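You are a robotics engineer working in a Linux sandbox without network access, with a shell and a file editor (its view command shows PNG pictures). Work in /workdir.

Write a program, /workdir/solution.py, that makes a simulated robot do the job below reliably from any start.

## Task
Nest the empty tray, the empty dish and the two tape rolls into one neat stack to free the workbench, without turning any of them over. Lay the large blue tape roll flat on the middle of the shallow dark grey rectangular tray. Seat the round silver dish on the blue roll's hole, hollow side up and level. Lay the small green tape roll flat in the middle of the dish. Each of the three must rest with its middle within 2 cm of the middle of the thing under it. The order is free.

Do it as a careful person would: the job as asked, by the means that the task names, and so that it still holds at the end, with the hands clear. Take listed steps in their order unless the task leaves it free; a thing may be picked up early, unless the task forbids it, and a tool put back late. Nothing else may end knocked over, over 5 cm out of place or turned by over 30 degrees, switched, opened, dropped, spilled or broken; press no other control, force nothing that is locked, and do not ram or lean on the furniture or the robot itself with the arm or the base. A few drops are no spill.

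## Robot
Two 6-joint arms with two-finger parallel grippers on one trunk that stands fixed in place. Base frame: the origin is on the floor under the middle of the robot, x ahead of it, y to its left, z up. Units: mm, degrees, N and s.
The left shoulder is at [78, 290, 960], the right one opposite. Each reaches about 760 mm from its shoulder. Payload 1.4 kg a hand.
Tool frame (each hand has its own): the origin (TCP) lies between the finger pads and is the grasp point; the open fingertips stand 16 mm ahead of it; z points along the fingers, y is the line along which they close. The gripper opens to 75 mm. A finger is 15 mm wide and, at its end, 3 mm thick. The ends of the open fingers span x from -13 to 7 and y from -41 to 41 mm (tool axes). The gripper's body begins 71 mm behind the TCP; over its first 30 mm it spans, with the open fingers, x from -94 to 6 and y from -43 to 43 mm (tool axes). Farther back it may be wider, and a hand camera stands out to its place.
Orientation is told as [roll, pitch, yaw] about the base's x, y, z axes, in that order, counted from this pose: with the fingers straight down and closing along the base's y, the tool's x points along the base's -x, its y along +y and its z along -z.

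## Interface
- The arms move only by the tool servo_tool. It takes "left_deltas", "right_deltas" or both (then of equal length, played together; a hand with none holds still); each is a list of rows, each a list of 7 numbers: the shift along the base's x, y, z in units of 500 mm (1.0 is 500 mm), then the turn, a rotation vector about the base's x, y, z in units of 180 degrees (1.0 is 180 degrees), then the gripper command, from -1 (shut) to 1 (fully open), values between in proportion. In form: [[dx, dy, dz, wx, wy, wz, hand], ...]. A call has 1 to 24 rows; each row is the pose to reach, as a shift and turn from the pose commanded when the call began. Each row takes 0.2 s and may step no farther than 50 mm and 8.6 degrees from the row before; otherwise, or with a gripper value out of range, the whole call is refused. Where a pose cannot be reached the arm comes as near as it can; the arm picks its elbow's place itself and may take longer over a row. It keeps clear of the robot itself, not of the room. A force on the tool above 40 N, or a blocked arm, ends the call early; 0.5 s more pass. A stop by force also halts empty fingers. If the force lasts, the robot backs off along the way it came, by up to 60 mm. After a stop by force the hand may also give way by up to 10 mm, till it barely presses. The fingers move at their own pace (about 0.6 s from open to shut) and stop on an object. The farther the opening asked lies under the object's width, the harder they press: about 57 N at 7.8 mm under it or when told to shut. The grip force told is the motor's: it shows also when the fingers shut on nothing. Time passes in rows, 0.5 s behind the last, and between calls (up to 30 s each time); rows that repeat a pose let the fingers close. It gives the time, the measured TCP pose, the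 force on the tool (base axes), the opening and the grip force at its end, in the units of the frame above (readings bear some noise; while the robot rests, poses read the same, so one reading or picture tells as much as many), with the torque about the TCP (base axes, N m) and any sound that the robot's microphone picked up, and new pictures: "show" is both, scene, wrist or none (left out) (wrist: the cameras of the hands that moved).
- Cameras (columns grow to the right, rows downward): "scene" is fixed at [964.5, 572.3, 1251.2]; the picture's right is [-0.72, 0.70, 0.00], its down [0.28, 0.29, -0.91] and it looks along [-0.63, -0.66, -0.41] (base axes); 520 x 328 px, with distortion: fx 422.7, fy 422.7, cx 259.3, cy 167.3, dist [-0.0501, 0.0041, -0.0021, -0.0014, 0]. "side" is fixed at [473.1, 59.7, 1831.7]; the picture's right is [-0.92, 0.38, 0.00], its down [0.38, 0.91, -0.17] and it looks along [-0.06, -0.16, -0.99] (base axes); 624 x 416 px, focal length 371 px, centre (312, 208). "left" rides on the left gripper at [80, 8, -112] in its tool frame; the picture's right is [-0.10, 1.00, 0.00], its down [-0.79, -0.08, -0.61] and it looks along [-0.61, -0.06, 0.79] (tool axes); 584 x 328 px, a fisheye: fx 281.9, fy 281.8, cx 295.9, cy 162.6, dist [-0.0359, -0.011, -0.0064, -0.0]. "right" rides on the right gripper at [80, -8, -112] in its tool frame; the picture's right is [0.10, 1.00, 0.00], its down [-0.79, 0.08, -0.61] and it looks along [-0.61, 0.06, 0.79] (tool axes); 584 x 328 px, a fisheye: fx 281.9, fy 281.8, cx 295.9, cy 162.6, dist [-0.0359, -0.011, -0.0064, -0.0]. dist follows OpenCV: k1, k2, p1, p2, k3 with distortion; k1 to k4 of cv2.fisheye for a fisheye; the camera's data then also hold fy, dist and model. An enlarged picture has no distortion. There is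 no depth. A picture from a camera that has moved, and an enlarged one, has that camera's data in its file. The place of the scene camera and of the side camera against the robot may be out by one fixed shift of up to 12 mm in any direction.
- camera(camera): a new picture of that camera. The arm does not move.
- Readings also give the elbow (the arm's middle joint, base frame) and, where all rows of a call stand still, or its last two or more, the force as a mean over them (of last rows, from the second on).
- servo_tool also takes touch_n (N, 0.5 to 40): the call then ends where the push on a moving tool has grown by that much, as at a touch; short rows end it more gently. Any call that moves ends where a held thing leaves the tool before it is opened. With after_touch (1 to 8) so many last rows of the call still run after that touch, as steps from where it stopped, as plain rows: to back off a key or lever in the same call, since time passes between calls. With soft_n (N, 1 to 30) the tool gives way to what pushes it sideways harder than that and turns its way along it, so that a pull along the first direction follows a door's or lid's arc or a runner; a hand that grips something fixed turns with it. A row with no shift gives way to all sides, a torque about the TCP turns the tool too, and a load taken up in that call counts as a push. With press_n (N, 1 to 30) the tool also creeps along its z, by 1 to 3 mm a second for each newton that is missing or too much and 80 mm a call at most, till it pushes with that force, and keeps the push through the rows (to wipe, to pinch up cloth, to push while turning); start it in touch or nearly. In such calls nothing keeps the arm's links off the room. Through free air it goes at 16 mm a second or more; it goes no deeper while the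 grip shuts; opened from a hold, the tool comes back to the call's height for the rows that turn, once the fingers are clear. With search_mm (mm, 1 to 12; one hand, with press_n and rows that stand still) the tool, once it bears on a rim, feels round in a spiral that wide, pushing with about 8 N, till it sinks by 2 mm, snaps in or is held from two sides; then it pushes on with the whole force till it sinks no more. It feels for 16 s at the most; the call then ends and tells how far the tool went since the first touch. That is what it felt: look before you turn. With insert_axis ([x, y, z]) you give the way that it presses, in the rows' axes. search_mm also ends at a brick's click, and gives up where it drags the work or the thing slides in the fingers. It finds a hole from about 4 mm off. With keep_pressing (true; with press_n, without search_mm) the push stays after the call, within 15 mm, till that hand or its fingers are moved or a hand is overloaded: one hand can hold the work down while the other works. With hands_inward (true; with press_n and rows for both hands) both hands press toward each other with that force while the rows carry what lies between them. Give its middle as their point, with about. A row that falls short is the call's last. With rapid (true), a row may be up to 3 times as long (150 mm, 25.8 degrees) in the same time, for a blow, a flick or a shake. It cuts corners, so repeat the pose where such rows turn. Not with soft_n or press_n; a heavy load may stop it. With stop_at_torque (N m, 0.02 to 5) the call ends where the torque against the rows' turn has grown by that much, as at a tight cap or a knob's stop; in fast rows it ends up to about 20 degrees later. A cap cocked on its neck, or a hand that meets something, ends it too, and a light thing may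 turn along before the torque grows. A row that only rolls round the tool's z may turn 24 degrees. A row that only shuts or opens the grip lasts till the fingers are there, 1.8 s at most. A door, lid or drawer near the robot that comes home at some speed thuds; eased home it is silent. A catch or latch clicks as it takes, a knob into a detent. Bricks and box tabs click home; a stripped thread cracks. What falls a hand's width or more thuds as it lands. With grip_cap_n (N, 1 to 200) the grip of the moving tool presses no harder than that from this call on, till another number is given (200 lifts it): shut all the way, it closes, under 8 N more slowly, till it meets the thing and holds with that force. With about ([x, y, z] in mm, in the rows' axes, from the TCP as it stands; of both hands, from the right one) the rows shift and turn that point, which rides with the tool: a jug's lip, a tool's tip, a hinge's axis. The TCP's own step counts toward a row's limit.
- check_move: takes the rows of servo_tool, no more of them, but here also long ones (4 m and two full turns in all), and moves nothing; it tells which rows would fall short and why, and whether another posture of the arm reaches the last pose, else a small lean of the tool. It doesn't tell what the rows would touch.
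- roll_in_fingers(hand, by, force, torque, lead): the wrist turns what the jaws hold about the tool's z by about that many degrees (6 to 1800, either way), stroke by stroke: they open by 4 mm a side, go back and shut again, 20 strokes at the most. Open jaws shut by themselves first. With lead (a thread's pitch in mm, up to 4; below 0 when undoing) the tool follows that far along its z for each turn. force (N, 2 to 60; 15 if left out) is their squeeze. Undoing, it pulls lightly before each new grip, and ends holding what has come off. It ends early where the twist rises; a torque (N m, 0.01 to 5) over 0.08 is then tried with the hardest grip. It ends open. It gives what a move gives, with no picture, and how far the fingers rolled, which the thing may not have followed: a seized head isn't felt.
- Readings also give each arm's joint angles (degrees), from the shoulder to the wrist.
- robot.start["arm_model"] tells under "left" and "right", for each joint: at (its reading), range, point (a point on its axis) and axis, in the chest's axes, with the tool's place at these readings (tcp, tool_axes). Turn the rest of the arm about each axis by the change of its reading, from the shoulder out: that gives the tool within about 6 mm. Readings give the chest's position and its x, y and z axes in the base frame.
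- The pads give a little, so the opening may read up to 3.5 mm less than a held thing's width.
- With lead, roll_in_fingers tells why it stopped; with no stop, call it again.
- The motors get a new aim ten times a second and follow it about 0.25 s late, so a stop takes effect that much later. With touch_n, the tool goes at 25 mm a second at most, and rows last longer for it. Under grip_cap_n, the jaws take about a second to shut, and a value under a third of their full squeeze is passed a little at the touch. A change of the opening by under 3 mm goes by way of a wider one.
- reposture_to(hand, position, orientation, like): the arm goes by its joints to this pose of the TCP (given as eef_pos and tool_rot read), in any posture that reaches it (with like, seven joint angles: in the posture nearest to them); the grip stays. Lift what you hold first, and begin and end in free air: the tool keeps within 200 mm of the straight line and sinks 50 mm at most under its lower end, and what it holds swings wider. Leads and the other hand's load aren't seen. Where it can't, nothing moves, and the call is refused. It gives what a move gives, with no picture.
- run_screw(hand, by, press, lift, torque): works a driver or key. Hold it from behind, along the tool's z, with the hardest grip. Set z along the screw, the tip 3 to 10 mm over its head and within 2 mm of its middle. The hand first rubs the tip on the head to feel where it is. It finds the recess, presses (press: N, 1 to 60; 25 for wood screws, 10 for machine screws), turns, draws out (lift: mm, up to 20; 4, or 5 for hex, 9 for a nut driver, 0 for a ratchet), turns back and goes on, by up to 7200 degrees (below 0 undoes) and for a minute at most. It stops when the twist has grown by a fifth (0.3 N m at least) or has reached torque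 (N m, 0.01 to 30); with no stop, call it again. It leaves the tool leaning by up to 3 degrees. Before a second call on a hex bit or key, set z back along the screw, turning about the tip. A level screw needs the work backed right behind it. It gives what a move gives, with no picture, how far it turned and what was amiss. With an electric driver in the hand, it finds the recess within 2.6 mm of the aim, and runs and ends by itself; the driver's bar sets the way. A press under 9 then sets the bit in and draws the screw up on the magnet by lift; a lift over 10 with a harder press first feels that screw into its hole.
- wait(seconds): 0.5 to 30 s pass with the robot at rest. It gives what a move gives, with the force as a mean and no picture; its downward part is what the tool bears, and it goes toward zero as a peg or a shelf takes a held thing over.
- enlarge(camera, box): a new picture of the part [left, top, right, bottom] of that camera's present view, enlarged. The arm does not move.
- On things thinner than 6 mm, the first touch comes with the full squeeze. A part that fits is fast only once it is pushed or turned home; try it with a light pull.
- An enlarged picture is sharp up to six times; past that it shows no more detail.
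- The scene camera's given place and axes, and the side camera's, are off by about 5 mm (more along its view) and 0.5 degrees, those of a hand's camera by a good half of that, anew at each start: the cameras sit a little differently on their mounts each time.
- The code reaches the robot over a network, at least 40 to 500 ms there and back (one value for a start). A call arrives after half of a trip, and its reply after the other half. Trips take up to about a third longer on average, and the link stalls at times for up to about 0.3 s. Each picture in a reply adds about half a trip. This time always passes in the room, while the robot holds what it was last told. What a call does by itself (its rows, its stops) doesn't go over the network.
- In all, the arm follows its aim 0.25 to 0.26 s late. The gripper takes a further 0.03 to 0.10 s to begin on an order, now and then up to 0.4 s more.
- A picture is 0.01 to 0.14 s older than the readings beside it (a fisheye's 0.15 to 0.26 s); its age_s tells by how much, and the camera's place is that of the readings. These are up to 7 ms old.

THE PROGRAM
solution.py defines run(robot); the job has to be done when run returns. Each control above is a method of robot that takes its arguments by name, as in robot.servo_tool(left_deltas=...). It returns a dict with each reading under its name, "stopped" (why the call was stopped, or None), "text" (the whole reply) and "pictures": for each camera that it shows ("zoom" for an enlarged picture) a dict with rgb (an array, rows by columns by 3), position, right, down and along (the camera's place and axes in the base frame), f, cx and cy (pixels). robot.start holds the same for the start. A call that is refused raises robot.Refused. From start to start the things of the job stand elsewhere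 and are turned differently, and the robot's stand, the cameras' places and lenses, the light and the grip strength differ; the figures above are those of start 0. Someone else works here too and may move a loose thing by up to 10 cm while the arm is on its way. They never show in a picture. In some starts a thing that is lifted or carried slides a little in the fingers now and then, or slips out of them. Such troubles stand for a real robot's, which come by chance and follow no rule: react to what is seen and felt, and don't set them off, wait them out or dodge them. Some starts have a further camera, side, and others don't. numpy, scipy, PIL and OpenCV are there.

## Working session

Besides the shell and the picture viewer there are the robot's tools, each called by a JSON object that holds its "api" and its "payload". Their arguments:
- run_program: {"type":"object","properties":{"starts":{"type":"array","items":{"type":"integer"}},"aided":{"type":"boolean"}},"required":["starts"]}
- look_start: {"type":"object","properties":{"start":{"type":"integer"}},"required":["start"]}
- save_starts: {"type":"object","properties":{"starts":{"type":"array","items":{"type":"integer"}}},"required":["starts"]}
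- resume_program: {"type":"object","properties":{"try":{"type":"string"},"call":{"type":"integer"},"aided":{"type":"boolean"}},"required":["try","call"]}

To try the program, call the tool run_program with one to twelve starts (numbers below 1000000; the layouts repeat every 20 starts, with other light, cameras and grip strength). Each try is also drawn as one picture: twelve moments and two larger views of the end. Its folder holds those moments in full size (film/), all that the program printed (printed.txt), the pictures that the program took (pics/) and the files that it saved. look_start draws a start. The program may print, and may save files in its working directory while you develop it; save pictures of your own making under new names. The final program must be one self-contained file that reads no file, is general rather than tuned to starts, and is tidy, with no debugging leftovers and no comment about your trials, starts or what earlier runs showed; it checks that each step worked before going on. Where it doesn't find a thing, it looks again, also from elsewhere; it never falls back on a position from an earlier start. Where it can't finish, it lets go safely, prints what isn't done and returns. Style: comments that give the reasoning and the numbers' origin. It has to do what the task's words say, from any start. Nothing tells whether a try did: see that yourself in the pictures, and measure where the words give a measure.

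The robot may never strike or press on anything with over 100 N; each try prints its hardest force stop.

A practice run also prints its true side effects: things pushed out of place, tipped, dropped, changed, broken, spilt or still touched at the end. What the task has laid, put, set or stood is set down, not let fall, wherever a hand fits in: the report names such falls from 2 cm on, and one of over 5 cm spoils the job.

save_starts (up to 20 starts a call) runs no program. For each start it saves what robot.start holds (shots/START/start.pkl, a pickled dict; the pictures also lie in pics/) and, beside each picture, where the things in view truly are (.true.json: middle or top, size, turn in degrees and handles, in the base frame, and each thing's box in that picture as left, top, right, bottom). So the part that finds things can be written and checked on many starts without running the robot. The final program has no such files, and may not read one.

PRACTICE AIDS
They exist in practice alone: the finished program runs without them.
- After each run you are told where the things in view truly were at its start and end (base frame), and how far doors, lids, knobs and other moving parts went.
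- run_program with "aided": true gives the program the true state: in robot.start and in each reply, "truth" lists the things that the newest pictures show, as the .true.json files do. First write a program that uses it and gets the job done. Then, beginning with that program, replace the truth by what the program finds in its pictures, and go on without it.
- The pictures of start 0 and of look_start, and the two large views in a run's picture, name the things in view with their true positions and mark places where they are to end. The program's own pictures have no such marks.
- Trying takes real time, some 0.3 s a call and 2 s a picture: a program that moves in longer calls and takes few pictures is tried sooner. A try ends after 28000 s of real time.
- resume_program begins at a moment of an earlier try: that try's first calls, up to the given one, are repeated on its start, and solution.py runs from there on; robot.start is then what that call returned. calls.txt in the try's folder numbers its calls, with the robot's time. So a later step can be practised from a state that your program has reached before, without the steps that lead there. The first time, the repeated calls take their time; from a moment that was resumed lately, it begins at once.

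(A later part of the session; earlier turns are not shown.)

```bash
cd /workdir; sed -n 860,1200p dev/main.py
```

```text
            below = [t for t in self.pile(thing) if t is not thing and self.where[t].p[2] < pose.p[2] + 5]
            if thing is TRAY or not below and pose.tilt < 8 and pose.p[2] < BENCH + 18:
                self.lay(thing, pose, BENCH)
                continue
            # A roll caught on the tray's rim leans by 5 degrees or more.
            z = max((self.where[t].p[2] + t.seat for t in below if t in self.flat), default=BENCH)
            if pose.tilt < 3.5 and abs(pose.p[2] - z) < 6:
                self.lay(thing, pose, z)
            else:
                self.where[thing] = without_spin(pose)

    def seat(self, thing):
        """Where the middle of thing's foot belongs."""
        return self.where[UNDER[thing]].p + UNDER[thing].seat * UP

    def seated(self, thing):
        """20 mm off the middle are allowed; 4 of them are kept for the measurement."""
        if not {thing, UNDER[thing]} <= self.flat:
            return False
        off = self.where[thing].p - self.seat(thing)
        return norm(off[:2]) < 16 and abs(off[2]) < 1

    def inspect(self, thing):
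        """Measures with an empty hand how thing has come to lie."""
        arm = self.nearest_arm(self.where[thing].p)
        self.overlook(arm, self.where[thing].p, 125)
        if not self.look(arm, thing, 130):
            self.lose(thing)
            raise Setback(f"the {thing.name} is not where it was")
        self.judge([t for t in self.pile(thing) if t not in self.flat])

    # ---- choosing poses

    def gap(self, points, but):
        return min((t.gap(*(pose.inv() @ points).T).min() for t, pose in self.where.items()
                    if t is not but), default=100)

    def pose_cost(self, arm, thing, at, tool, opening):
        """How awkward it is to hold thing, lying at at, with this tool pose; inf if it can't be."""
        strain = max(arm.strain(tool), arm.strain(drawn_out(tool, 28)))
        if strain > 1:
            return np.inf
        points = tool @ HAND.points(opening)
        gap = self.gap(points, thing)
        # Tall things may stand behind the work, so the hand's body keeps to the near side.
        behind = (tool @ HAND.body)[:, 0].max() - at.p[0] - 60
        if gap < 0 or points[:, 2].min() < BENCH + 1 or behind > 60:
            return np.inf
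        return 2 * strain ** 2 + 3 * strain ** 8 + 3 * ramp(gap, 12, 0) ** 2 + 2 * ramp(behind, 0, 60) ** 2

    def best_heading(self, arm, thing, at, hold, opening, near=None):
        """(cost, heading) of the best way round to have thing at at, held with the grasp hold."""
        options = []
        for heading in range(-176, 180, 8):
            cost = self.pose_cost(arm, thing, at, spun(at, heading) @ hold, opening)
            options.append((cost + 0.3 * (abs(heading - (near or 0)) / 120) ** 2, heading))
        return min(options)

    def plan(self, thing, start, goal, arms):
        """The best arm and grasp to take thing from start to goal, or None."""
        grip, plans = thing.grip, []
        sides = (-1, 1) if grip.radius else (1,)
        opening = grip.opening if len(self.pile(thing)) == 1 else grip.release
        for arm, side, tilt in itertools.product(arms, sides, (*range(-30, 31, 10), *range(34, 55, 4))):
            hold = grasp(thing, side, tilt)
            cost, heading = self.best_heading(arm, thing, start, hold, opening)
            if cost < np.inf:
                cost += self.best_heading(arm, thing, goal, hold, grip.release, heading)[0]
            if cost < np.inf:  # the camera looks down best with the hand nearly upright
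                plans.append(Plan(cost + ((tilt - 10) / 30) ** 2, arm, hold, heading))
        return min(plans, key=lambda p: p.cost, default=None)

    def free_spots(self, thing, near):
        """Places on the bench, in the strip where the things lie, with room round them."""
        xs = [pose.p[0] for pose in self.where.values()]
        spots = [np.array([x, y, BENCH]) for x in np.arange(min(xs) + 40, max(xs) + 1, 25)
                 for y in range(-250, 251, 25)]
        spots = [s for s in spots if all(
            t is thing or t.outside(*(pose.inv() @ s)[:2]) > thing.radius + 25
            for t, pose in self.where.items())]
        return [Pose(s) for s in sorted(spots, key=lambda s: norm((s - near)[:2]))]

    def lift_needed(self, arm, tool, opening, margin):
        """How much higher the hand and its load must be to pass margin over everything."""
        points = HAND.points(opening)
        if arm.held:
            load = arm.held.corners()[::3]
            points = np.r_[points, arm.grip @ load, arm.grip @ (load * [0.4, 0.4, 1])]
        points = tool @ points
        floor = np.full(len(points), BENCH)
        for thing, pose in self.where.items():
            over = thing.outside(*(pose.inv() @ np.c_[points[:, :2], floor]).T[:2]) < 20
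            floor[over] = np.maximum(floor[over], (pose @ thing.corners())[:, 2].max())
        return (floor + margin - points[:, 2]).max()

    def vantage(self, arm, tool, things, opening):
        """A clear pose near tool, turned the same way, from which the camera sees the things."""
        view = arm.masked_view(Pose(), opening)
        if arm.held:
            view.hide(arm.grip @ arm.held.corners())
        room = ramp(cv2.distanceTransform(view.free.astype(np.uint8), cv2.DIST_L2, 3), 0, 25)
        eye = tool @ arm.mount.p + 60 * UP
        outlines = [self.where[t] @ np.concatenate([e[0] for e in t.edges(self.where[t].inv() @ eye)])
                    for t in things]
        out = arm.outward(tool.p)
        options = []
        for back, aside in itertools.product(range(-20, 141, 20), range(-80, 81, 20)):
            low = tool.moved(aside * np.cross(UP, out) - back * out)
            if low.p[0] > tool.p[0] + 15:  # tall things may stand behind the work
                continue
            least = self.lift_needed(arm, low, opening, CLEAR)
            for more in (0,) if arm.held else (0, 20, 45):  # a load is kept low
                pose = low.moved((max(least, 0) + more) * UP)
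                share = np.mean([np.sqrt(sample(room, view.project(pose.inv() @ o)[None])).mean()
                                 for o in outlines])
                options.append((share - norm(pose.p - tool.p) / 500
                                - 5 * max(0, arm.strain(pose) - 0.88), pose))
        return max(options, key=lambda o: o[0])[1]

    # ---- acting

    def travel(self, arm, goal, opening):
        """Takes the hand to goal over everything on the way, with the other arm out of it."""
        for other in self.arms:
            if other is not arm:
                self.park(other)
        arm.parked = False
        self.fly(arm, goal, opening)
        arm.settle(arm.within_reach(goal), 6)

    def fly(self, arm, goal, opening):
        if not arm.held:
            arm.opening = opening
        path = [arm.tool] + [arm.within_reach(pose) for pose in between(arm.tool, goal, 25)]
        need = [pose.p[2] + self.lift_needed(arm, pose, opening, CLEAR) for pose in path]
        raised = [pose.moved(max(0, max(need[max(i - 1, 0):i + 2]) - pose.p[2]) * UP)
                  for i, pose in enumerate(path)]
        arm.follow(raised + [goal], 30 if arm.held else 40)

    def park(self, arm):
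        """Beside its own shoulder, clear of the other arm and of the bench."""
        if not arm.parked:
            sign = np.sign(arm.base[1])
            self.fly(arm, Pose(arm.base + [190, sign * 130, 20], turn(sign * 20 * UP) @ DOWN), 75)
            arm.parked = True

    def pick(self, thing, plan):
        arm, grip = plan.arm, thing.grip
        opening = grip.opening if len(self.pile(thing)) == 1 else grip.release

        def target():
            return spun(self.where[thing], plan.heading) @ plan.grasp

        def look(within):
            before = self.where[thing].p
            if not self.look(arm, thing, within):
                self.lose(thing)
                raise Setback(f"the {thing.name} is not where it was")
            if norm(self.where[thing].p - before) > min(within / 2, 25):
                raise Setback(f"the {thing.name} lies elsewhere than planned")

        self.travel(arm, self.vantage(arm, target(), self.pile(thing), opening), opening)
        look(130)
        arm.follow([drawn_out(target(), grip.depth + 28)], 20)
        # The readings' error changes on the way down, so the aim is checked with the fingertips
        # just over the thing and again round it.
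        for by in (grip.depth + 8, 0):
            arm.ease(drawn_out(target(), by), -way_out(target()), 12 if by else 8)
            for _ in range(3):
                look(30)
                if norm(arm.tool.p - drawn_out(target(), by).p) < 3.5:
                    break
                arm.settle(drawn_out(target(), by), 2)
        arm.set_opening(0)
        arm.held, arm.grip = thing, arm.tool.inv() @ spun(self.where.pop(thing), plan.heading)
        self.flat.discard(thing)
        self.check_width(arm)
        arm.follow([arm.tool.moved(24 * UP)], 10)
        self.look_at_load(arm, arm.view())

    def check_width(self, arm):
        """The pads give by up to 3.5 mm, and a flat finger bridges a hollow wall by as much."""
        if not -6 < arm.width - arm.held.grip.width < 9:
            raise Setback(f"the fingers do not hold the {arm.held.name}")

    def placing_pose(self, arm, plan, heading, point):
        """The tool pose that has the load level with its foot at point, as it sits in the
        fingers now. At the end of the reach the load leans a little instead."""
        R = turn(heading * UP) @ plan.grasp.R
        R = turn(swing(R @ arm.grip.R[:, 2], UP)) @ R
        options = []
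        for lean in range(6):
            leaned = turn(lean * np.cross(arm.outward(point), UP)) @ R
            tool = Pose(point - leaned @ arm.grip.p, leaned)
            options.append((max(arm.strain(tool), 0.95), lean, tool))
        return min(options)[2]

    def place(self, thing, plan):
        arm, under = plan.arm, UNDER[thing]
        hover = under.height - under.seat + 8
        for _ in range(4):
            cost, heading = self.best_heading(arm, thing, Pose(self.seat(thing)), plan.grasp,
                                              thing.grip.release, plan.heading)
            if cost == np.inf:
                raise Setback(f"this grip does not reach the {under.name}")

            def target(height):
                return self.placing_pose(arm, plan, heading, self.seat(thing) + height * UP)

            def miss():
                return arm.tool @ arm.grip.p - self.seat(thing)

            before = self.seat(thing)
            self.travel(arm, self.vantage(arm, target(0), [under], arm.width), arm.width)
            if not self.look(arm, under, 130):
                self.unchecked.append(under)
                raise Setback(f"the {under.name} is not seen where it was")
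            if norm(self.seat(thing) - before) > 25:
                continue
            arm.follow([target(hover + 12)], 15)
            arm.ease(target(hover), -UP, 6)
            for _ in range(4):
                seen = self.look(arm, under, 30)
                if not (seen and 2.5 < norm(miss()[:2]) < 15):
                    break
                arm.settle(target(hover), 1.8)
            if not seen or norm(miss()[:2]) > 8:
                continue
            arm.ease(target(-0.5), -UP, 4)
            if miss()[2] < 4.5:  # on a rim it would be 10 mm too high
                self.let_go(arm)
                return
            arm.follow([arm.tool.moved(hover * UP)], 10)
        raise Setback(f"the {thing.name} would not go down on the {under.name}")

    def let_go(self, arm):
        thing = arm.held
        self.where[thing] = without_spin(arm.tool @ arm.grip)
        self.unchecked.append(thing)
        arm.held = None
        arm.set_opening(thing.grip.release)
        arm.follow([drawn_out(arm.tool, thing.grip.depth + 16)], 8)

    def set_down(self, arm, plan, spots):
        """Puts the load on the bench, at the first of these spots that the grip reaches."""
        thing = arm.held
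        for spot in spots:
            cost, heading = self.best_heading(arm, thing, spot, plan.grasp, thing.grip.release, plan.heading)
            if cost < np.inf:
                self.travel(arm, self.placing_pose(arm, plan, heading, spot.p + 25 * UP), arm.width)
                break
        # The bench is not measured here, so the hand sinks until its reading stops following.
        arm.ease(arm.tool.moved(-100 * UP), -UP)
        arm.follow([arm.tool.moved(UP)])
        self.let_go(arm)

    def shift(self, thing, plan, spot=None):
        """Takes thing to its seat, or to spot on the bench. The hand ends empty in any case."""
        arm = plan.arm
        try:
            self.pick(thing, plan)
            if spot:
                self.set_down(arm, plan, [spot])
            else:
                self.place(thing, plan)
        except Setback:
            self.recover(arm, plan)
            raise

    def recover(self, arm, plan):
        """Sets down what the hand still holds, or notes where it was lost, and rises."""
        if arm.held:
            thing = arm.held
            try:
                self.check_width(arm)
                self.look_at_load(arm, arm.view())
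                self.set_down(arm, plan, self.free_spots(thing, arm.tool @ arm.grip.p))
            except Setback:
                if arm.held:
                    self.let_go(arm)
                self.lose(thing)
        else:
            arm.follow([drawn_out(arm.tool, 30)], 10)

    def step(self, thing):
        """Brings thing nearer to being seated."""
        goal = Pose(self.seat(thing))
        later = STACK[STACK.index(thing) + 1:]
        cover = [t for t in later if self.overlap(t, UNDER[thing]) or self.overlap(t, thing)
                 and self.where[t].p[2] > self.where[thing].p[2]]
        if cover:
            thing = max(cover, key=lambda t: self.where[t].p[2])
        elif plan := self.plan(thing, self.where[thing], goal, self.arms):
            self.shift(thing, plan)
            return
        # It is in the way, or no one grip reaches both ends: it goes where both arms reach.
        options = []
        for spot in self.free_spots(thing, np.array([500, 0, BENCH]))[:18:3]:
            first = self.plan(thing, self.where[thing], spot, self.arms)
            second = first if cover else self.plan(thing, spot, goal, self.arms)
            if first and second:
                options.append((first.cost + second.cost, first, spot))
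        if not options:
            raise Setback(f"no grip takes the {thing.name} where it has to go")
        self.shift(thing, *min(options, key=lambda o: o[0])[1:])

    def undone(self):
        return [thing for thing in UNDER if not self.seated(thing)]

    def run(self):
        views = [View(self.robot.start["pictures"][name]) for name in self.fixed]
        for thing in STACK:
            if pose := self.scan(views, thing):
                self.lay(thing, pose, BENCH)
        for _ in range(8):
            try:
                while self.unchecked:
                    if (thing := self.unchecked.pop()) in self.where:
                        self.inspect(thing)
                self.find_missing()
                if not self.undone():
                    break
                self.step(self.undone()[0])
            except Setback as setback:
                print(f"Looking again: {setback}")
        for arm in self.arms:
            self.park(arm)
        for thing in self.undone():
            print(f"Not done: the {thing.name} is not seated on the {UNDER[thing].name}.")
        if not self.undone():
            print("The stack is complete.")


def run(robot):
    Job(robot).run()
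```

```bash
cd /workdir; cat dev/hook.py; cat solution.py; cat dev/g2.py; cat dev/g1.py; cat dev/d.sh; cat dev/ed.py; ls runs dev
```

```text
# development wrapper: diagnostics around main.py
import sys, time, traceback
import numpy as np, cv2
import main as M
from rec import Rec
N={M.TRAY:'antistatic tray',M.BLUE:'masking tape',M.DISH:'screw dish',M.GREEN:'insulating tape'}
def f(v): return '['+' '.join('%.1f'%x for x in np.ravel(v))+']'
def run(robot):
    R=Rec(robot); out=open('diag.txt','w')
    def P(*a): print(len(R.log)-1,*a,file=out,flush=True)
    def truth(t):
        for x in R.log[-1][2].get('truth',[]):
            if x['name']==N[t]: return 'T%s z%d t%s'%(f(x['centre'][:2]),x['foot_top_z'][0],x.get('tilt'))
        return ''
    def draw(arm,items):
        v=M.View(arm.picture,arm.tool@arm.mount); im=arm.picture['rgb'][:,:,::-1].copy()
        for t,p in items:
            for e in t.edges(p.inv()@v.camera.p):
                for u in v.project(p@e[0]): cv2.circle(im,tuple((u*8).round().astype(int)),6,(0,0,255),-1,cv2.LINE_AA,3)
        cv2.imwrite('o%03d.png'%(len(R.log)-1),im)
    def wrap(cls,name,after=None,before=None):
        g=getattr(cls,name); g=getattr(g,'orig',g)
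        def w(s,*a,**k):
            if before: before(s,*a,**k)
            r=g(s,*a,**k)
            if after: after(s,r,*a,**k)
            return r
        w.orig=g; setattr(cls,name,w)
    fits=[]
    wrap(M.Job,'locate',lambda s,x,view,guess,*a,**k:fits.append(('+'.join(t.name[:1] for t in guess),x)))
    def look(s,ok,arm,target,within):
        d=lambda t,p:'%s %s t%.1f %s'%(t.name[:2],f(p.p),p.tilt,truth(t))
        P(' look',arm.side[0],'F' if within>50 else 'C','' if ok else 'NO','e'+f(arm.error[2:]),' '.join('%s:%s'%(n,'%d/%d/%.1f'%(x.support*100,x.seen*100,x.surprise) if x else '-') for n,x in fits),'|',d(target,s.where[target]),('| H '+d(arm.held,arm.tool@arm.grip)) if arm.held else '')
        draw(arm,[(t,s.where[t]) for t in s.pile(target)]+([(arm.held,arm.tool@arm.grip)] if arm.held else []))
    snaps=[]
    def snap(s,arm,target,doubt,*a):
        fits.clear(); pp=lambda p:p and (p.p.copy(),p.R.copy())
        snaps.append(dict(call=len(R.log),side=arm.side,target=target.name,fresh=doubt>50,spread=arm.spread,measured=pp(arm.measured),where={t.name:pp(p) for t,p in s.where.items()},flat=[t.name for t in s.flat],error=arm.error.copy(),mount=pp(arm.mount),held=arm.held and arm.held.name,grip=pp(arm.grip)))
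    wrap(M.Job,'look',look,snap)
    def load(s,r,arm,view):
        x=arm.masked_view(arm.tool,arm.width).fit({arm.held:arm.tool@arm.grip},M.doubt(1,1,1,1))
        P('  load',f(arm.grip.p),f(arm.grip.R[:,2]*57.3),'w',arm.width,'s%.2f v%.2f'%(x.support,x.seen) if x else ''); draw(arm,[(arm.held,arm.tool@arm.grip)])
    wrap(M.Job,'look_at_load',load)
    wrap(M.Arm,'view',lambda s,r:draw(s,[]))
    wrap(M.Job,'scan',lambda s,r,v,t:P('scan',t.name[:2],r and f(r.p),truth(t)))
    wrap(M.Job,'survey',lambda s,r,*a:P('survey',f(a),{t.name[:2]:f(p.p)+'t%.0f'%p.tilt+truth(t) for t,p in s.where.items()}))
    wrap(M.Job,'shift',before=lambda s,t,p,spot=None:P('SHIFT',t.name,p.arm.side,'cost %.1f'%p.cost,'lean',f(M.angles(p.grasp.R)),'at',f(p.grasp.p),'head',p.heading,spot and f(spot.p)))
    wrap(M.Job,'let_go',before=lambda s,arm:P(' let go',f(M.angles(arm.tool.R)),'strain %.2f'%arm.strain(arm.reading),'trim',f((arm.aim-arm.reading)[:3]),'F',R.log[-1][2].get(arm.side+'_wrist_force')))
    mv=open('moves.txt','w')
    def fb(s,poses,*a): s._from=s.tool
    wrap(M.Arm,'follow',lambda s,r,poses,*a:print(len(R.log)-1,s.side[0],sys._getframe(2).f_code.co_name,'by',f((poses[-1]-s._from)[:3]),'miss',f(s.tool-poses[-1]),'st %.2f'%s.strain(s.aim),'OUT' if 'out of reach' in R.log[-1][2]['text'] else '',file=mv,flush=True),fb)
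    def sb(s,*a): Exception.__init__(s,*a); P('SETBACK',*a)
    M.Setback.__init__=sb
    t0=time.process_time()
    try: M.run(R)
    except Exception: traceback.print_exc(file=out); raise
    finally: P('cpu %.0f'%(time.process_time()-t0)); R.save(); import pickle; pickle.dump(snaps,open('snaps.pkl','wb'))
import sys; sys.path.insert(0,'/workdir/dev')
from hook import run
# re-runs logged looks with the present code; prints error of held-vs-target offset
from g1 import *
from hook import f
import time
fits=[]; loc=Job.locate
def L(s,view,guess,*a,**k): x=loc(s,view,guess,*a,**k); fits.append(('+'.join(t.name[:1] for t in guess),x)); return x
Job.locate=L; last={}
for name,s,j,a,tr in cases(*sys.argv[1:]):
    if name=='008_start3' and s['call']>161 or name=='008_start4' and s['call']>96: continue
    if 'spread' in s: a.spread=s['spread']; a.measured=Pose(*s['measured'])
    elif a in last: a.error=np.r_[s['error'][:2],last[a][2:5],s['error'][5]]
    t=T[s['target']]; fits.clear(); t0=time.time()
    try: ok=j.look(a,t,130 if s['fresh'] else 30)
    except Setback as e: ok=str(e)
    last[a]=a.error; o=''
    c=lambda t,p:(p@(t.height/2*UP))-tr[t]['centre']
    if a.held in tr and t in tr: o='H'+f(c(a.held,a.tool@a.grip)-c(t,j.where[t])*[1,1,0])
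    elif t in UNDER and UNDER[t] in j.pile(t) and t in tr and UNDER[t] in tr: o='S'+f(c(t,j.where[t])-c(UNDER[t],j.where[UNDER[t]])*[1,1,0])+' t%.1f'%j.where[t].tilt
    if o or ok is not True or fits[0][1].merit<0.8: print(name[-7:],s['call'],ok,'e'+f(a.error[2:5]),' '.join('%s:%s'%(n,'%d/%d/%.0f'%(x.support*100,x.seen*100,x.surprise) if x else '-') for n,x in fits),o)
# residuals per kind of tray edge, and colour statistics, from logged looks
import pickle,glob,sys
from main import *
np.set_printoptions(precision=2,suppress=True,linewidth=190)
T={t.name:t for t in STACK}
N={TRAY:'antistatic tray',BLUE:'masking tape',DISH:'screw dish',GREEN:'insulating tape'}
class Rb: pass
def cases(*pats):
    for path in sorted(sum((glob.glob('../runs/'+p) for p in pats),[])):
        L=pickle.load(open(path+'/log.pkl','rb')); r=Rb(); r.start=L[0][2]; j=Job(r)
        for s in pickle.load(open(path+'/snaps.pkl','rb')):
            if s['call']>=len(L): continue
            rep=L[s['call']][2]; a=j.arms[s['side']=='right']; a.note(rep); a.picture=rep['pictures'][a.side]; a.error=s['error']; a.mount=Pose(*s['mount'])
            a.held=T.get(s['held']); a.grip=s['grip'] and Pose(*s['grip']); j.where={T[n]:Pose(*p) for n,p in s['where'].items()}; j.flat={T[n] for n in s['flat']}
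            r.servo_tool=lambda **k:rep
            tr={t:x for t in STACK for x in rep.get('truth',[]) if x['name']==N[t]}
            yield path[8:],s,j,a,tr
if __name__=='__main__':
    res=[[] for _ in range(4)]; col={}
    for name,s,j,a,tr in cases('007*','008_start[0256]'):
        if s['fresh'] or s['target'] not in('tray','blue roll') or not a.held: continue
        v=a.masked_view(a.tool,a.width); v.hide(a.tool@a.grip@a.held.corners()); v.cover=j.where
        g={t:j.where[t] for t in j.pile(TRAY)}
        f=v.fit(g,doubt(5,4,2,2))
        if not f: continue
        seen,pts,nrm,st,off=v.outline(TRAY,f.poses,4); loc=f.poses[TRAY].inv()@pts
        b=st.argmax(1); m=off[np.arange(len(b)),b]; sg=st.max(1); mm=norm(pts-v.camera.p)/282
        inset=-TRAY.outside(loc[:,0],loc[:,1]); line_=''
        for k,(i,z) in enumerate(TRAY.NEAR+TRAY.FAR):
            w=(abs(inset-i)<0.1)&(abs(loc[:,2]-z)<0.1)
            if w.sum()>3 and (sg[w]>.05).any(): res[k].append((np.median((m*mm)[w&(sg>.05)]),(sg[w]>.05).mean(),np.median(sg[w])))
        r,gg,b=np.log(v.rgb).transpose(2,0,1); im=np.dstack([b-r,b-gg,v.rgb[...,1]])
        col.setdefault((name,a.side),[[],[]])
        col[name,a.side][0]+=list(sample(im,(v.project(pts)-4*nrm)[None])[0])
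        pb=a.tool@a.grip if a.held is BLUE else f.poses[BLUE]; e=unit((pb.inv()@v.camera.p)*[1,1,0])
        col[name,a.side][1]+=list(sample(im,v.project(pb@np.array([turn(x*UP)@e*rr+z*UP for x in range(-40,41,5) for rr,z in((56,18),(52,25))]))[None])[0])
    for r in res: print(len(r),np.percentile(r,[20,50,80],axis=0).T.ravel())
    for k,(t,b) in col.items(): print(k,'tray',np.percentile(t,[50,95],axis=0).T.ravel(),'blue',np.percentile(b,[10,50],axis=0).T.ravel())
#!/bin/bash
# d.sh RUN from to : compact diag
awk -v a=${2:-0} -v b=${3:-99999} '$1>=a && $1<=b' /workdir/runs/$1/diag.txt | grep -v "  load" | sed -E 's/([0-9]{2,3})\.[0-9]/\1/g; s/ look / /; s/err /e/' | cut -c1-${4:-260}
s=open('/workdir/dev/main.py').read()
def rep(a,b,n=1):
    global s
    assert s.count(a)==n,(s.count(a),a)
    s=s.replace(a,b)
def cut(a,b,new):
    global s
    assert s.count(a)==1,(s.count(a),a)
    i=s.index(a); j=s.index(b,i); s=s[:i]+new+s[j:]
def save(): open('/workdir/dev/main.py','w').write(s)
dev:
__pycache__
a.png
col.py
d.sh
ed.py
f1.py
f2.py
f3.py
f4.py
g1.py
g2.py
g3.py
g4.py
g5.py
hook.py
kin.py
m_left0.png
m_left1.png
m_right0.png
m_right1.png
m_scene0.png
m_scene1.png
m_side0.png
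m_side1.png
main.py
main_v1.py
main_v2.py
mont.py
mot.py
ov.py
p1.py
reach.py
rec.py
replay.py
sheet.py
t1.py
t1.txt
t2.py
t3.py
t4.py
t5.py
t6.py
tab.py
wrapper.py
x1
x2

runs:
003_start1
004_start0
005_start0
006_start1
007_start1
008_start0
008_start2
008_start3
008_start4
008_start5
008_start6
```

```bash
cd /workdir/dev; time python3 g2.py '007*' '008_start[03456]' 2>&1 | cut -c1-150
```

```text
_start1 22 True e[-1.2 2.0 1.4] t:100/40/1 t:100/40/0 H[-0.9 -0.9 1.2]
_start1 27 True e[-1.6 1.9 2.0] t:100/49/1 t:100/49/0 H[-1.0 -0.2 1.7]
_start1 34 True e[-1.7 1.7 2.1] t:100/52/0 t:100/52/0 H[-0.7 0.3 0.7]
_start1 39 True e[1.8 2.2 2.1] t:92/76/1 b:86/100/1 t:92/75/0 S[-1.1 -1.3 4.8] t1.3
_start1 42 True e[5.1 -0.2 -2.1] d:78/100/1 d:78/100/0 
_start1 48 True e[3.0 -0.5 -2.3] d:77/80/1 d:78/79/0 
_start1 60 True e[4.3 -0.5 -2.1] d:78/100/1 d:77/100/0 
_start1 64 True e[4.4 -0.6 -2.0] d:78/83/0 d:82/83/0 
_start1 74 True e[1.4 -0.3 -1.0] t+b:89/48/1 b:95/52/1 t:100/42/1 H[-0.0 -0.6 -0.2]
_start1 77 True e[0.9 -0.3 -1.1] t+b:72/30/0 t:88/43/1 H[0.1 -0.2 -1.5]
_start1 80 True e[0.2 -0.4 -0.9] t+b:71/32/1 H[0.8 -1.2 -1.5]
_start1 84 True e[-0.1 -0.4 -0.7] t+b:70/32/0 t:73/38/0 H[0.5 -0.5 -2.0]
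_start1 89 True e[0.1 -1.7 -2.3] t+b:66/42/1 d:83/93/1 t:100/52/0 S[-1.4 0.3 1.9] t2.6
_start1 105 True e[-2.3 2.3 2.1] t+b+d:84/42/1 d:93/93/0 t:92/40/1 H[1.3 1.1 -0.6]
_start1 108 True e[-2.8 2.1 2.3] t+b+d:84/40/0 d:89/62/0 t:89/38/1 H[0.9 0.7 -0.1]
_start1 110 True e[-2.8 2.1 2.4] t+b+d:78/40/0 d:85/63/0 t:91/37/1 H[1.5 0.2 0.3]
_start1 118 True e[-2.6 2.4 2.5] t+b+d:78/44/1 d:83/52/1 b:92/36/1 t:87/48/1 H[0.0 -0.9 -0.5]
_start1 122 True e[1.2 1.1 3.0] t+b+d:65/51/2 g:96/100/0 d:69/82/1 t:80/56/1 S[0.7 0.3 1.7] t0.7
_start0 19 True e[-4.0 0.2 1.5] t:88/54/0 t:87/54/0 H[0.3 0.2 1.1]
_start0 21 True e[-5.4 -0.5 0.4] t:90/53/1 t:90/55/0 H[-1.1 0.1 2.4]
_start0 26 True e[-5.2 -0.5 0.5] t:88/54/0 t:87/54/0 H[-1.5 -0.7 2.2]
_start0 34 True e[-4.2 -0.5 0.7] t:89/56/1 t:87/56/1 H[-0.8 0.3 1.6]
_start0 37 True e[-2.3 -0.2 1.2] t:94/54/1 t:92/54/0 H[0.1 -2.6 2.2]
_start0 40 True e[-6.2 -0.3 2.1] t:100/56/2 t:100/56/0 H[-0.8 -0.1 0.1]
_start0 43 True e[-5.7 -0.2 2.4] t:96/54/1 t:98/54/1 H[-0.5 0.8 -1.3]
_start0 50 True e[-4.9 -0.4 2.3] t:92/56/1 t:96/56/0 H[0.2 -6.3 1.1]
_start0 53 True e[-4.3 0.0 2.2] t:87/54/1 t:87/54/0 H[0.9 1.2 -0.6]
_start0 56 True e[-5.9 -0.3 2.3] t:98/55/1 t:98/55/0 H[0.1 -0.4 -0.7]
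_start0 64 True e[-5.4 -0.7 2.4] t:82/56/1 t:84/56/1 H[-0.7 -0.3 -0.4]
_start0 67 True e[-5.7 -0.3 2.0] t:97/43/1 t:97/43/0 H[-0.6 -0.5 -0.4]
_start0 71 True e[-3.6 -1.2 1.8] t:100/38/1 t:100/38/0 H[-1.8 -6.8 3.3]
_start0 76 True e[-3.9 -1.4 1.7] t:97/38/0 t:97/38/0 H[-2.3 -6.0 3.7]
_start0 78 True e[-3.9 -1.5 1.7] t:94/35/0 t:94/35/0 H[-2.3 -7.2 4.5]
_start0 83 True e[-3.8 -1.6 1.7] t:100/39/0 t:100/39/0 H[-2.2 -6.4 3.2]
_start0 110 False e[-4.2 -0.1 1.6] b:- 
_start0 115 True e[-4.1 -0.2 1.8] t:94/56/0 t:82/56/0 H[-0.2 -1.5 0.2]
_start0 117 True e[-6.4 -0.0 2.1] t:91/56/1 t:91/56/0 H[0.3 -0.7 0.2]
_start0 123 the blue roll is not seen in the fingers e[-6.4 -0.0 2.1]  H[0.8 -2.9 -1.2]
_start0 128 True e[-2.4 -0.2 1.0] t:100/60/1 b:90/100/0 t:94/69/0 S[-1.3 -0.4 3.1] t0.8
_start0 131 True e[3.6 -0.9 2.4] d:78/100/1 d:78/100/0 
_start0 135 True e[3.7 -0.9 2.2] d:69/82/0 d:71/82/0 
_start0 137 True e[3.0 -0.9 2.2] d:74/85/1 d:76/85/0 
_start0 141 True e[2.6 -1.1 2.2] d:78/77/0 d:78/76/0 
_start0 147 True e[-1.4 -1.1 1.6] t+b:83/45/1 b:95/52/0 H[1.6 0.5 -2.2]
_start0 150 True e[-1.7 -1.2 1.4] t+b:73/32/0 H[1.1 -0.5 -2.4]
_start0 154 False e[-1.7 -1.2 1.4] t+b:- H[-0.1 -1.1 -1.9]
_start0 158 True e[-4.0 -2.4 -1.7] t+b:84/40/2 d:79/100/1 t:91/59/0 S[-0.6 0.2 0.8] t3.1
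_start0 174 True e[-0.9 -1.7 1.1] t+b+d:70/40/1 d:84/94/1 H[4.0 -4.6 1.0]
_start0 177 False e[-0.9 -1.7 1.1] t+b+d:- H[1.7 -5.9 1.3]
_start0 179 True e[-1.7 -2.4 1.4] t+b+d:73/43/1 d:82/74/0 t:100/45/1 H[1.1 -1.4 -0.5]
_start0 190 the green roll is not seen in the fingers e[-1.7 -2.4 1.4]  H[-0.5 -0.3 0.5]
_start3 20 True e[2.4 1.1 1.5] t:90/50/1 t:90/50/0 H[5.4 -17.3 3.1]
_start3 25 True e[-1.2 0.9 0.4] t:92/53/2 t:96/53/0 H[-0.0 -1.0 1.1]
_start3 32 True e[-1.4 0.1 0.5] t:100/55/1 t:100/55/0 H[-0.5 -0.5 1.0]
_start3 37 True e[-0.1 0.0 0.3] t:98/62/0 b:93/97/0 t:98/62/0 S[-1.4 -0.5 2.7] t0.7
_start3 53 True e[-3.0 -0.6 0.4] t+b:87/49/0 b:96/56/0 t:86/37/0 H[0.7 1.3 -2.0]
_start3 56 True e[-3.6 -0.5 0.3] t+b:81/34/1 H[2.0 1.3 -1.8]
_start3 58 True e[-3.6 -0.5 0.4] t+b:87/34/0 b:95/35/0 H[1.4 1.1 -2.5]
_start3 61 True e[-3.4 -0.5 0.4] t+b:82/32/0 H[2.0 1.2 -2.3]
_start3 65 True e[-2.3 0.5 -0.6] t+b:83/40/1 d:82/95/0 b:95/37/0 t:95/47/1 S[0.0 0.5 0.0] t1.8
_start3 83 True e[-2.7 -0.4 0.8] t+b+d:85/42/1 d:85/92/0 H[0.0 -0.1 0.1]
_start3 86 True e[-3.4 -0.6 0.9] t+b+d:90/34/0 d:88/63/0 H[0.3 -0.8 -0.0]
_start3 89 True e[-4.4 -0.6 0.9] t+b+d:91/34/1 d:90/68/0 H[1.1 -0.4 -0.2]
_start3 97 True e[-3.6 -0.6 1.0] t+b+d:87/40/1 d:89/49/1 b:91/39/1 t:81/38/1 H[25.5 6.4 -2.5]
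_start3 100 True e[-3.9 -0.5 0.7] t+b+d:82/39/1 d:70/79/1 H[-1.2 -2.5 -0.1]
_start3 104 True e[-3.2 -0.5 0.8] t+b+d:93/32/1 d:95/70/0 t:- H[0.0 -0.8 0.0]
_start3 113 True e[-3.3 -0.6 1.0] t+b+d:78/40/1 d:89/50/1 b:87/38/0 t:89/37/1 H[24.3 11.2 -6.0]
_start3 116 True e[-4.0 -0.6 1.0] t+b+d:86/38/0 d:86/65/1 H[0.7 0.1 -0.5]
_start3 121 True e[-3.2 -0.5 0.9] t+b+d:90/32/1 d:89/67/0 t:100/16/0 H[0.7 -0.1 0.1]
_start3 130 True e[-3.4 -0.6 0.9] t+b+d:88/39/0 d:90/52/1 b:92/37/0 t:90/41/1 H[27.4 8.7 -2.5]
_start3 133 True e[-4.0 -0.6 0.7] t+b+d:82/39/0 d:80/79/0 H[0.5 0.1 -0.2]
_start3 137 the green roll is not seen in the fingers e[-4.0 -0.6 0.7]  H[13.6 2.0 13.7]
_start3 145 the green roll is not seen in the fingers e[-4.0 -0.6 0.7]  H[13.3 4.8 13.0]
_start3 161 False e[-0.8 -0.7 0.8] t+b+d:78/49/1 g:- d:88/59/0 b:91/44/1 t:96/50/0 S[-2.8 -3.0 22.4] t3.5
_start4 17 True e[8.1 4.0 -2.9] t:96/50/1 t:96/50/0 H[-1.1 1.0 -1.8]
_start4 19 True e[10.5 3.5 -2.2] t:83/54/1 t:87/54/0 H[-0.6 -0.9 1.2]
_start4 21 True e[11.3 3.4 -1.9] t:92/52/1 t:90/52/0 H[-1.0 -0.6 0.4]
_start4 27 True e[11.8 3.4 -2.1] t:86/57/1 t:86/57/0 H[-0.4 -0.1 0.1]
_start4 35 True e[16.8 4.3 -3.4] t:80/77/2 b:91/94/4 t:80/70/0 S[-9.5 -3.9 15.7] t1.2
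_start4 38 True e[1.8 -0.2 -0.7] d:77/100/0 d:75/100/0 
_start4 42 True e[1.6 -0.2 -0.4] d:75/94/1 d:76/94/0 
_start4 45 True e[0.9 -0.2 -0.3] d:75/95/1 d:78/95/0 
_start4 55 True e[-1.0 1.7 3.1] t+b:87/32/3 b:92/47/0 t:- H[-12.0 3.8 4.2]
_start4 71 True e[13.4 3.8 -2.6] d:78/100/1 d:78/100/0 
_start4 88 True e[9.1 3.0 -3.3] t+b:84/41/1 b:98/47/0 H[0.1 -1.3 -0.9]
_start4 90 True e[9.3 3.2 -3.3] t+b:85/31/0 H[0.9 -1.3 -1.5]
_start4 96 False e[9.3 3.2 -3.3] t+b:- H[9.4 -2.4 2.3]
_start5 20 True e[4.4 3.3 -0.2] t:100/56/0 t:100/56/0 H[0.2 -2.6 2.5]
_start5 24 True e[2.3 3.5 -0.0] t:100/54/1 t:100/54/0 H[-0.6 0.1 1.2]
_start5 31 True e[2.7 3.5 0.2] t:100/56/1 t:100/56/0 H[-0.2 -0.4 0.6]
_start5 35 True e[1.0 2.8 -0.9] t:97/92/1 b:97/89/1 t:100/90/0 S[-0.0 -0.9 3.1] t1.1
_start5 38 True e[0.4 0.2 -0.7] d:75/100/0 d:75/100/0 
_start5 42 True e[-0.1 0.2 -0.8] d:76/83/0 d:78/83/0 
_start5 44 True e[-0.5 0.2 -0.7] d:77/85/1 d:76/85/0 
_start5 55 True e[-3.3 2.5 0.0] t+b:86/50/1 b:94/60/0 H[-0.3 0.1 -1.8]
_start5 58 False e[-3.3 2.5 0.0] t+b:- H[1.6 2.0 -2.1]
_start5 61 False e[-3.3 2.5 0.0] t+b:- H[1.4 -0.2 -2.2]
_start5 64 True e[-5.0 2.4 -0.2] t+b:74/31/1 H[1.1 -1.1 -3.5]
_start5 68 False e[-5.0 2.4 -0.2] t+b:- S[0.4 -0.4 -1.2] t0.4
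_start5 83 True e[0.7 2.2 0.7] t+b+d:70/42/1 d:88/87/0 t:- H[-3.0 0.2 1.3]
_start5 87 True e[-0.8 2.1 0.6] t+b+d:73/30/1 d:89/59/0 t:- H[1.1 -0.3 0.7]
_start5 90 True e[-1.3 2.0 0.6] t+b+d:75/28/1 d:85/62/1 t:- H[1.4 -0.1 0.4]
_start5 98 True e[-0.7 2.2 1.0] t+b+d:74/38/1 d:86/59/0 H[-0.1 -0.4 0.3]
_start5 102 True e[-0.7 1.3 0.1] t+b+d:85/38/1 g:89/100/1 d:87/86/0 S[1.1 -1.0 0.1] t1.2
_start6 20 True e[-16.8 0.6 6.5] t:67/46/1 t:63/47/1 H[-0.3 -32.4 4.7]
_start6 22 True e[-18.8 -1.0 4.4] t:88/70/2 t:90/70/0 H[-0.6 -2.1 3.8]
_start6 29 True e[-19.7 -0.7 4.4] t:100/45/0 t:100/45/0 H[0.3 -1.3 1.1]
_start6 32 True e[-20.7 -1.2 4.3] t:95/64/2 t:96/64/0 H[-0.7 -0.5 1.1]
_start6 35 True e[-20.1 -1.4 4.3] t:96/63/1 t:96/63/0 H[-0.5 0.1 1.1]
_start6 37 True e[-21.1 -1.3 4.4] t:100/59/1 t:100/59/0 H[-0.2 -0.4 1.2]
_start6 43 True e[-19.4 -1.3 4.4] t:100/52/3 t:100/52/0 H[-0.4 -0.3 0.1]
_start6 47 True e[-21.0 -1.2 4.5] t:100/60/1 t:100/60/0 H[-1.2 -0.5 1.2]
_start6 51 True e[-20.0 -1.1 4.5] t:100/53/1 t:100/53/0 H[-0.3 -0.3 1.0]
_start6 57 True e[-19.9 -1.2 4.6] t:100/63/0 t:100/63/0 H[-0.8 0.1 0.2]
_start6 62 True e[-12.6 -1.0 4.8] t:88/100/1 b:94/94/4 t:96/90/0 S[-2.1 -0.9 3.7] t0.7
_start6 66 True e[0.6 1.1 -1.3] d:79/100/0 d:79/100/0 
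_start6 80 True e[2.2 1.3 -4.4] t+b:78/54/2 b:72/55/1 t:96/52/1 H[-0.0 -0.9 0.1]
_start6 83 True e[1.2 1.0 -4.1] t+b:66/39/1 t:96/51/1 H[-0.5 -1.5 -0.9]
_start6 85 True e[0.4 1.1 -4.3] t+b:76/28/1 t:80/50/1 H[1.5 0.2 -1.3]
_start6 89 False e[0.4 1.1 -4.3] t+b:- S[4.2 -1.4 -2.5] t0.8
_start6 105 True e[3.5 -0.1 -1.2] t+b+d:71/44/0 d:81/91/0 t:100/38/1 H[1.5 -0.9 1.1]
_start6 109 False e[3.5 -0.1 -1.2] t+b+d:- H[0.1 -1.1 -0.1]
_start6 118 True e[3.3 0.8 -1.5] t+b+d:78/39/1 d:81/47/1 b:90/40/1 t:86/36/0 H[2.5 -7.8 -2.4]
_start6 121 True e[4.7 0.2 -1.4] t+b+d:83/31/1 d:88/85/0 t:- H[0.3 -1.5 0.2]
_start6 125 True e[4.1 0.3 -1.4] t+b+d:72/32/0 d:84/64/0 t:93/15/1 H[0.4 -0.5 0.7]
_start6 133 True e[3.4 0.6 -1.6] t+b+d:80/40/1 d:89/46/1 b:92/41/0 t:88/36/0 H[3.8 -8.0 -1.5]
_start6 137 True e[5.3 0.0 -0.6] t+b+d:68/44/1 g:94/100/4 d:80/85/2 t:90/43/0 S[-1.3 0.3 4.2] t1.0
real	1m21.021s
user	1m19.992s
sys	0m0.395s
```

```bash
cd /workdir/dev; cat g3.py; python3 g3.py 008_start5:58 008_start5:68 008_start6:89 008_start0:154 008_start6:109 007_start1:122
```

```text
# draws the level fit for given run:call items; green = on edge, red = not
from g1 import *
ims=[]
for item in sys.argv[1:]:
    run,call=item.split(':')
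    for name,s,j,a,tr in cases(run):
        if s['call']!=int(call): continue
        if 'spread' in s: a.spread=s['spread']; a.measured=Pose(*s['measured'])
        else: a.spread=doubt(0,4,1.5,0); a.measured=a.reading
        v=a.masked_view(a.tool,a.width); items=[]
        def pts(poses):
            for t in poses:
                seen,p,n,st,off=v.outline(t,poses,2.5); ok=((st>0.05)&(abs(off)<1.5)).any(1); items.append((v.project(p),ok))
        if a.held:
            try: j.look_at_load(a,a.masked_view(a.tool,a.width))
            except Setback: pass
            pts({a.held:a.tool@a.grip}); v.hide(a.tool@a.grip@a.held.corners())
        v.cover=j.where; g={t:j.where[t] for t in j.pile(T[s['target']]) if t in j.flat}
        f=best_of([v.fit(g,a.doubt(20,10)),v.find(g,130,a.doubt(20,10))]); pts(f.poses)
        K=2; im=cv2.resize(((a.picture['rgb'][:,:,::-1]/255.)**0.65*255).astype(np.uint8),None,fx=K,fy=K,interpolation=cv2.INTER_CUBIC)
        for uv,ok in items:
            for u,o in zip(uv,ok): cv2.circle(im,tuple((((u+.5)*K-.5)*8).round().astype(int)),9,(0,255,0) if o else (0,0,255),-1,cv2.LINE_AA,3)
        im=im[:380,120:1020].copy(); cv2.putText(im,'%s %d/%d'%(item,f.support*100,f.seen*100),(2,370),0,0.6,(0,255,255),2); ims.append(im)
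if len(ims)%2: ims.append(0*im)
cv2.imwrite('a.png',np.vstack([np.hstack(ims[i:i+2]) for i in range(0,len(ims),2)]))
```

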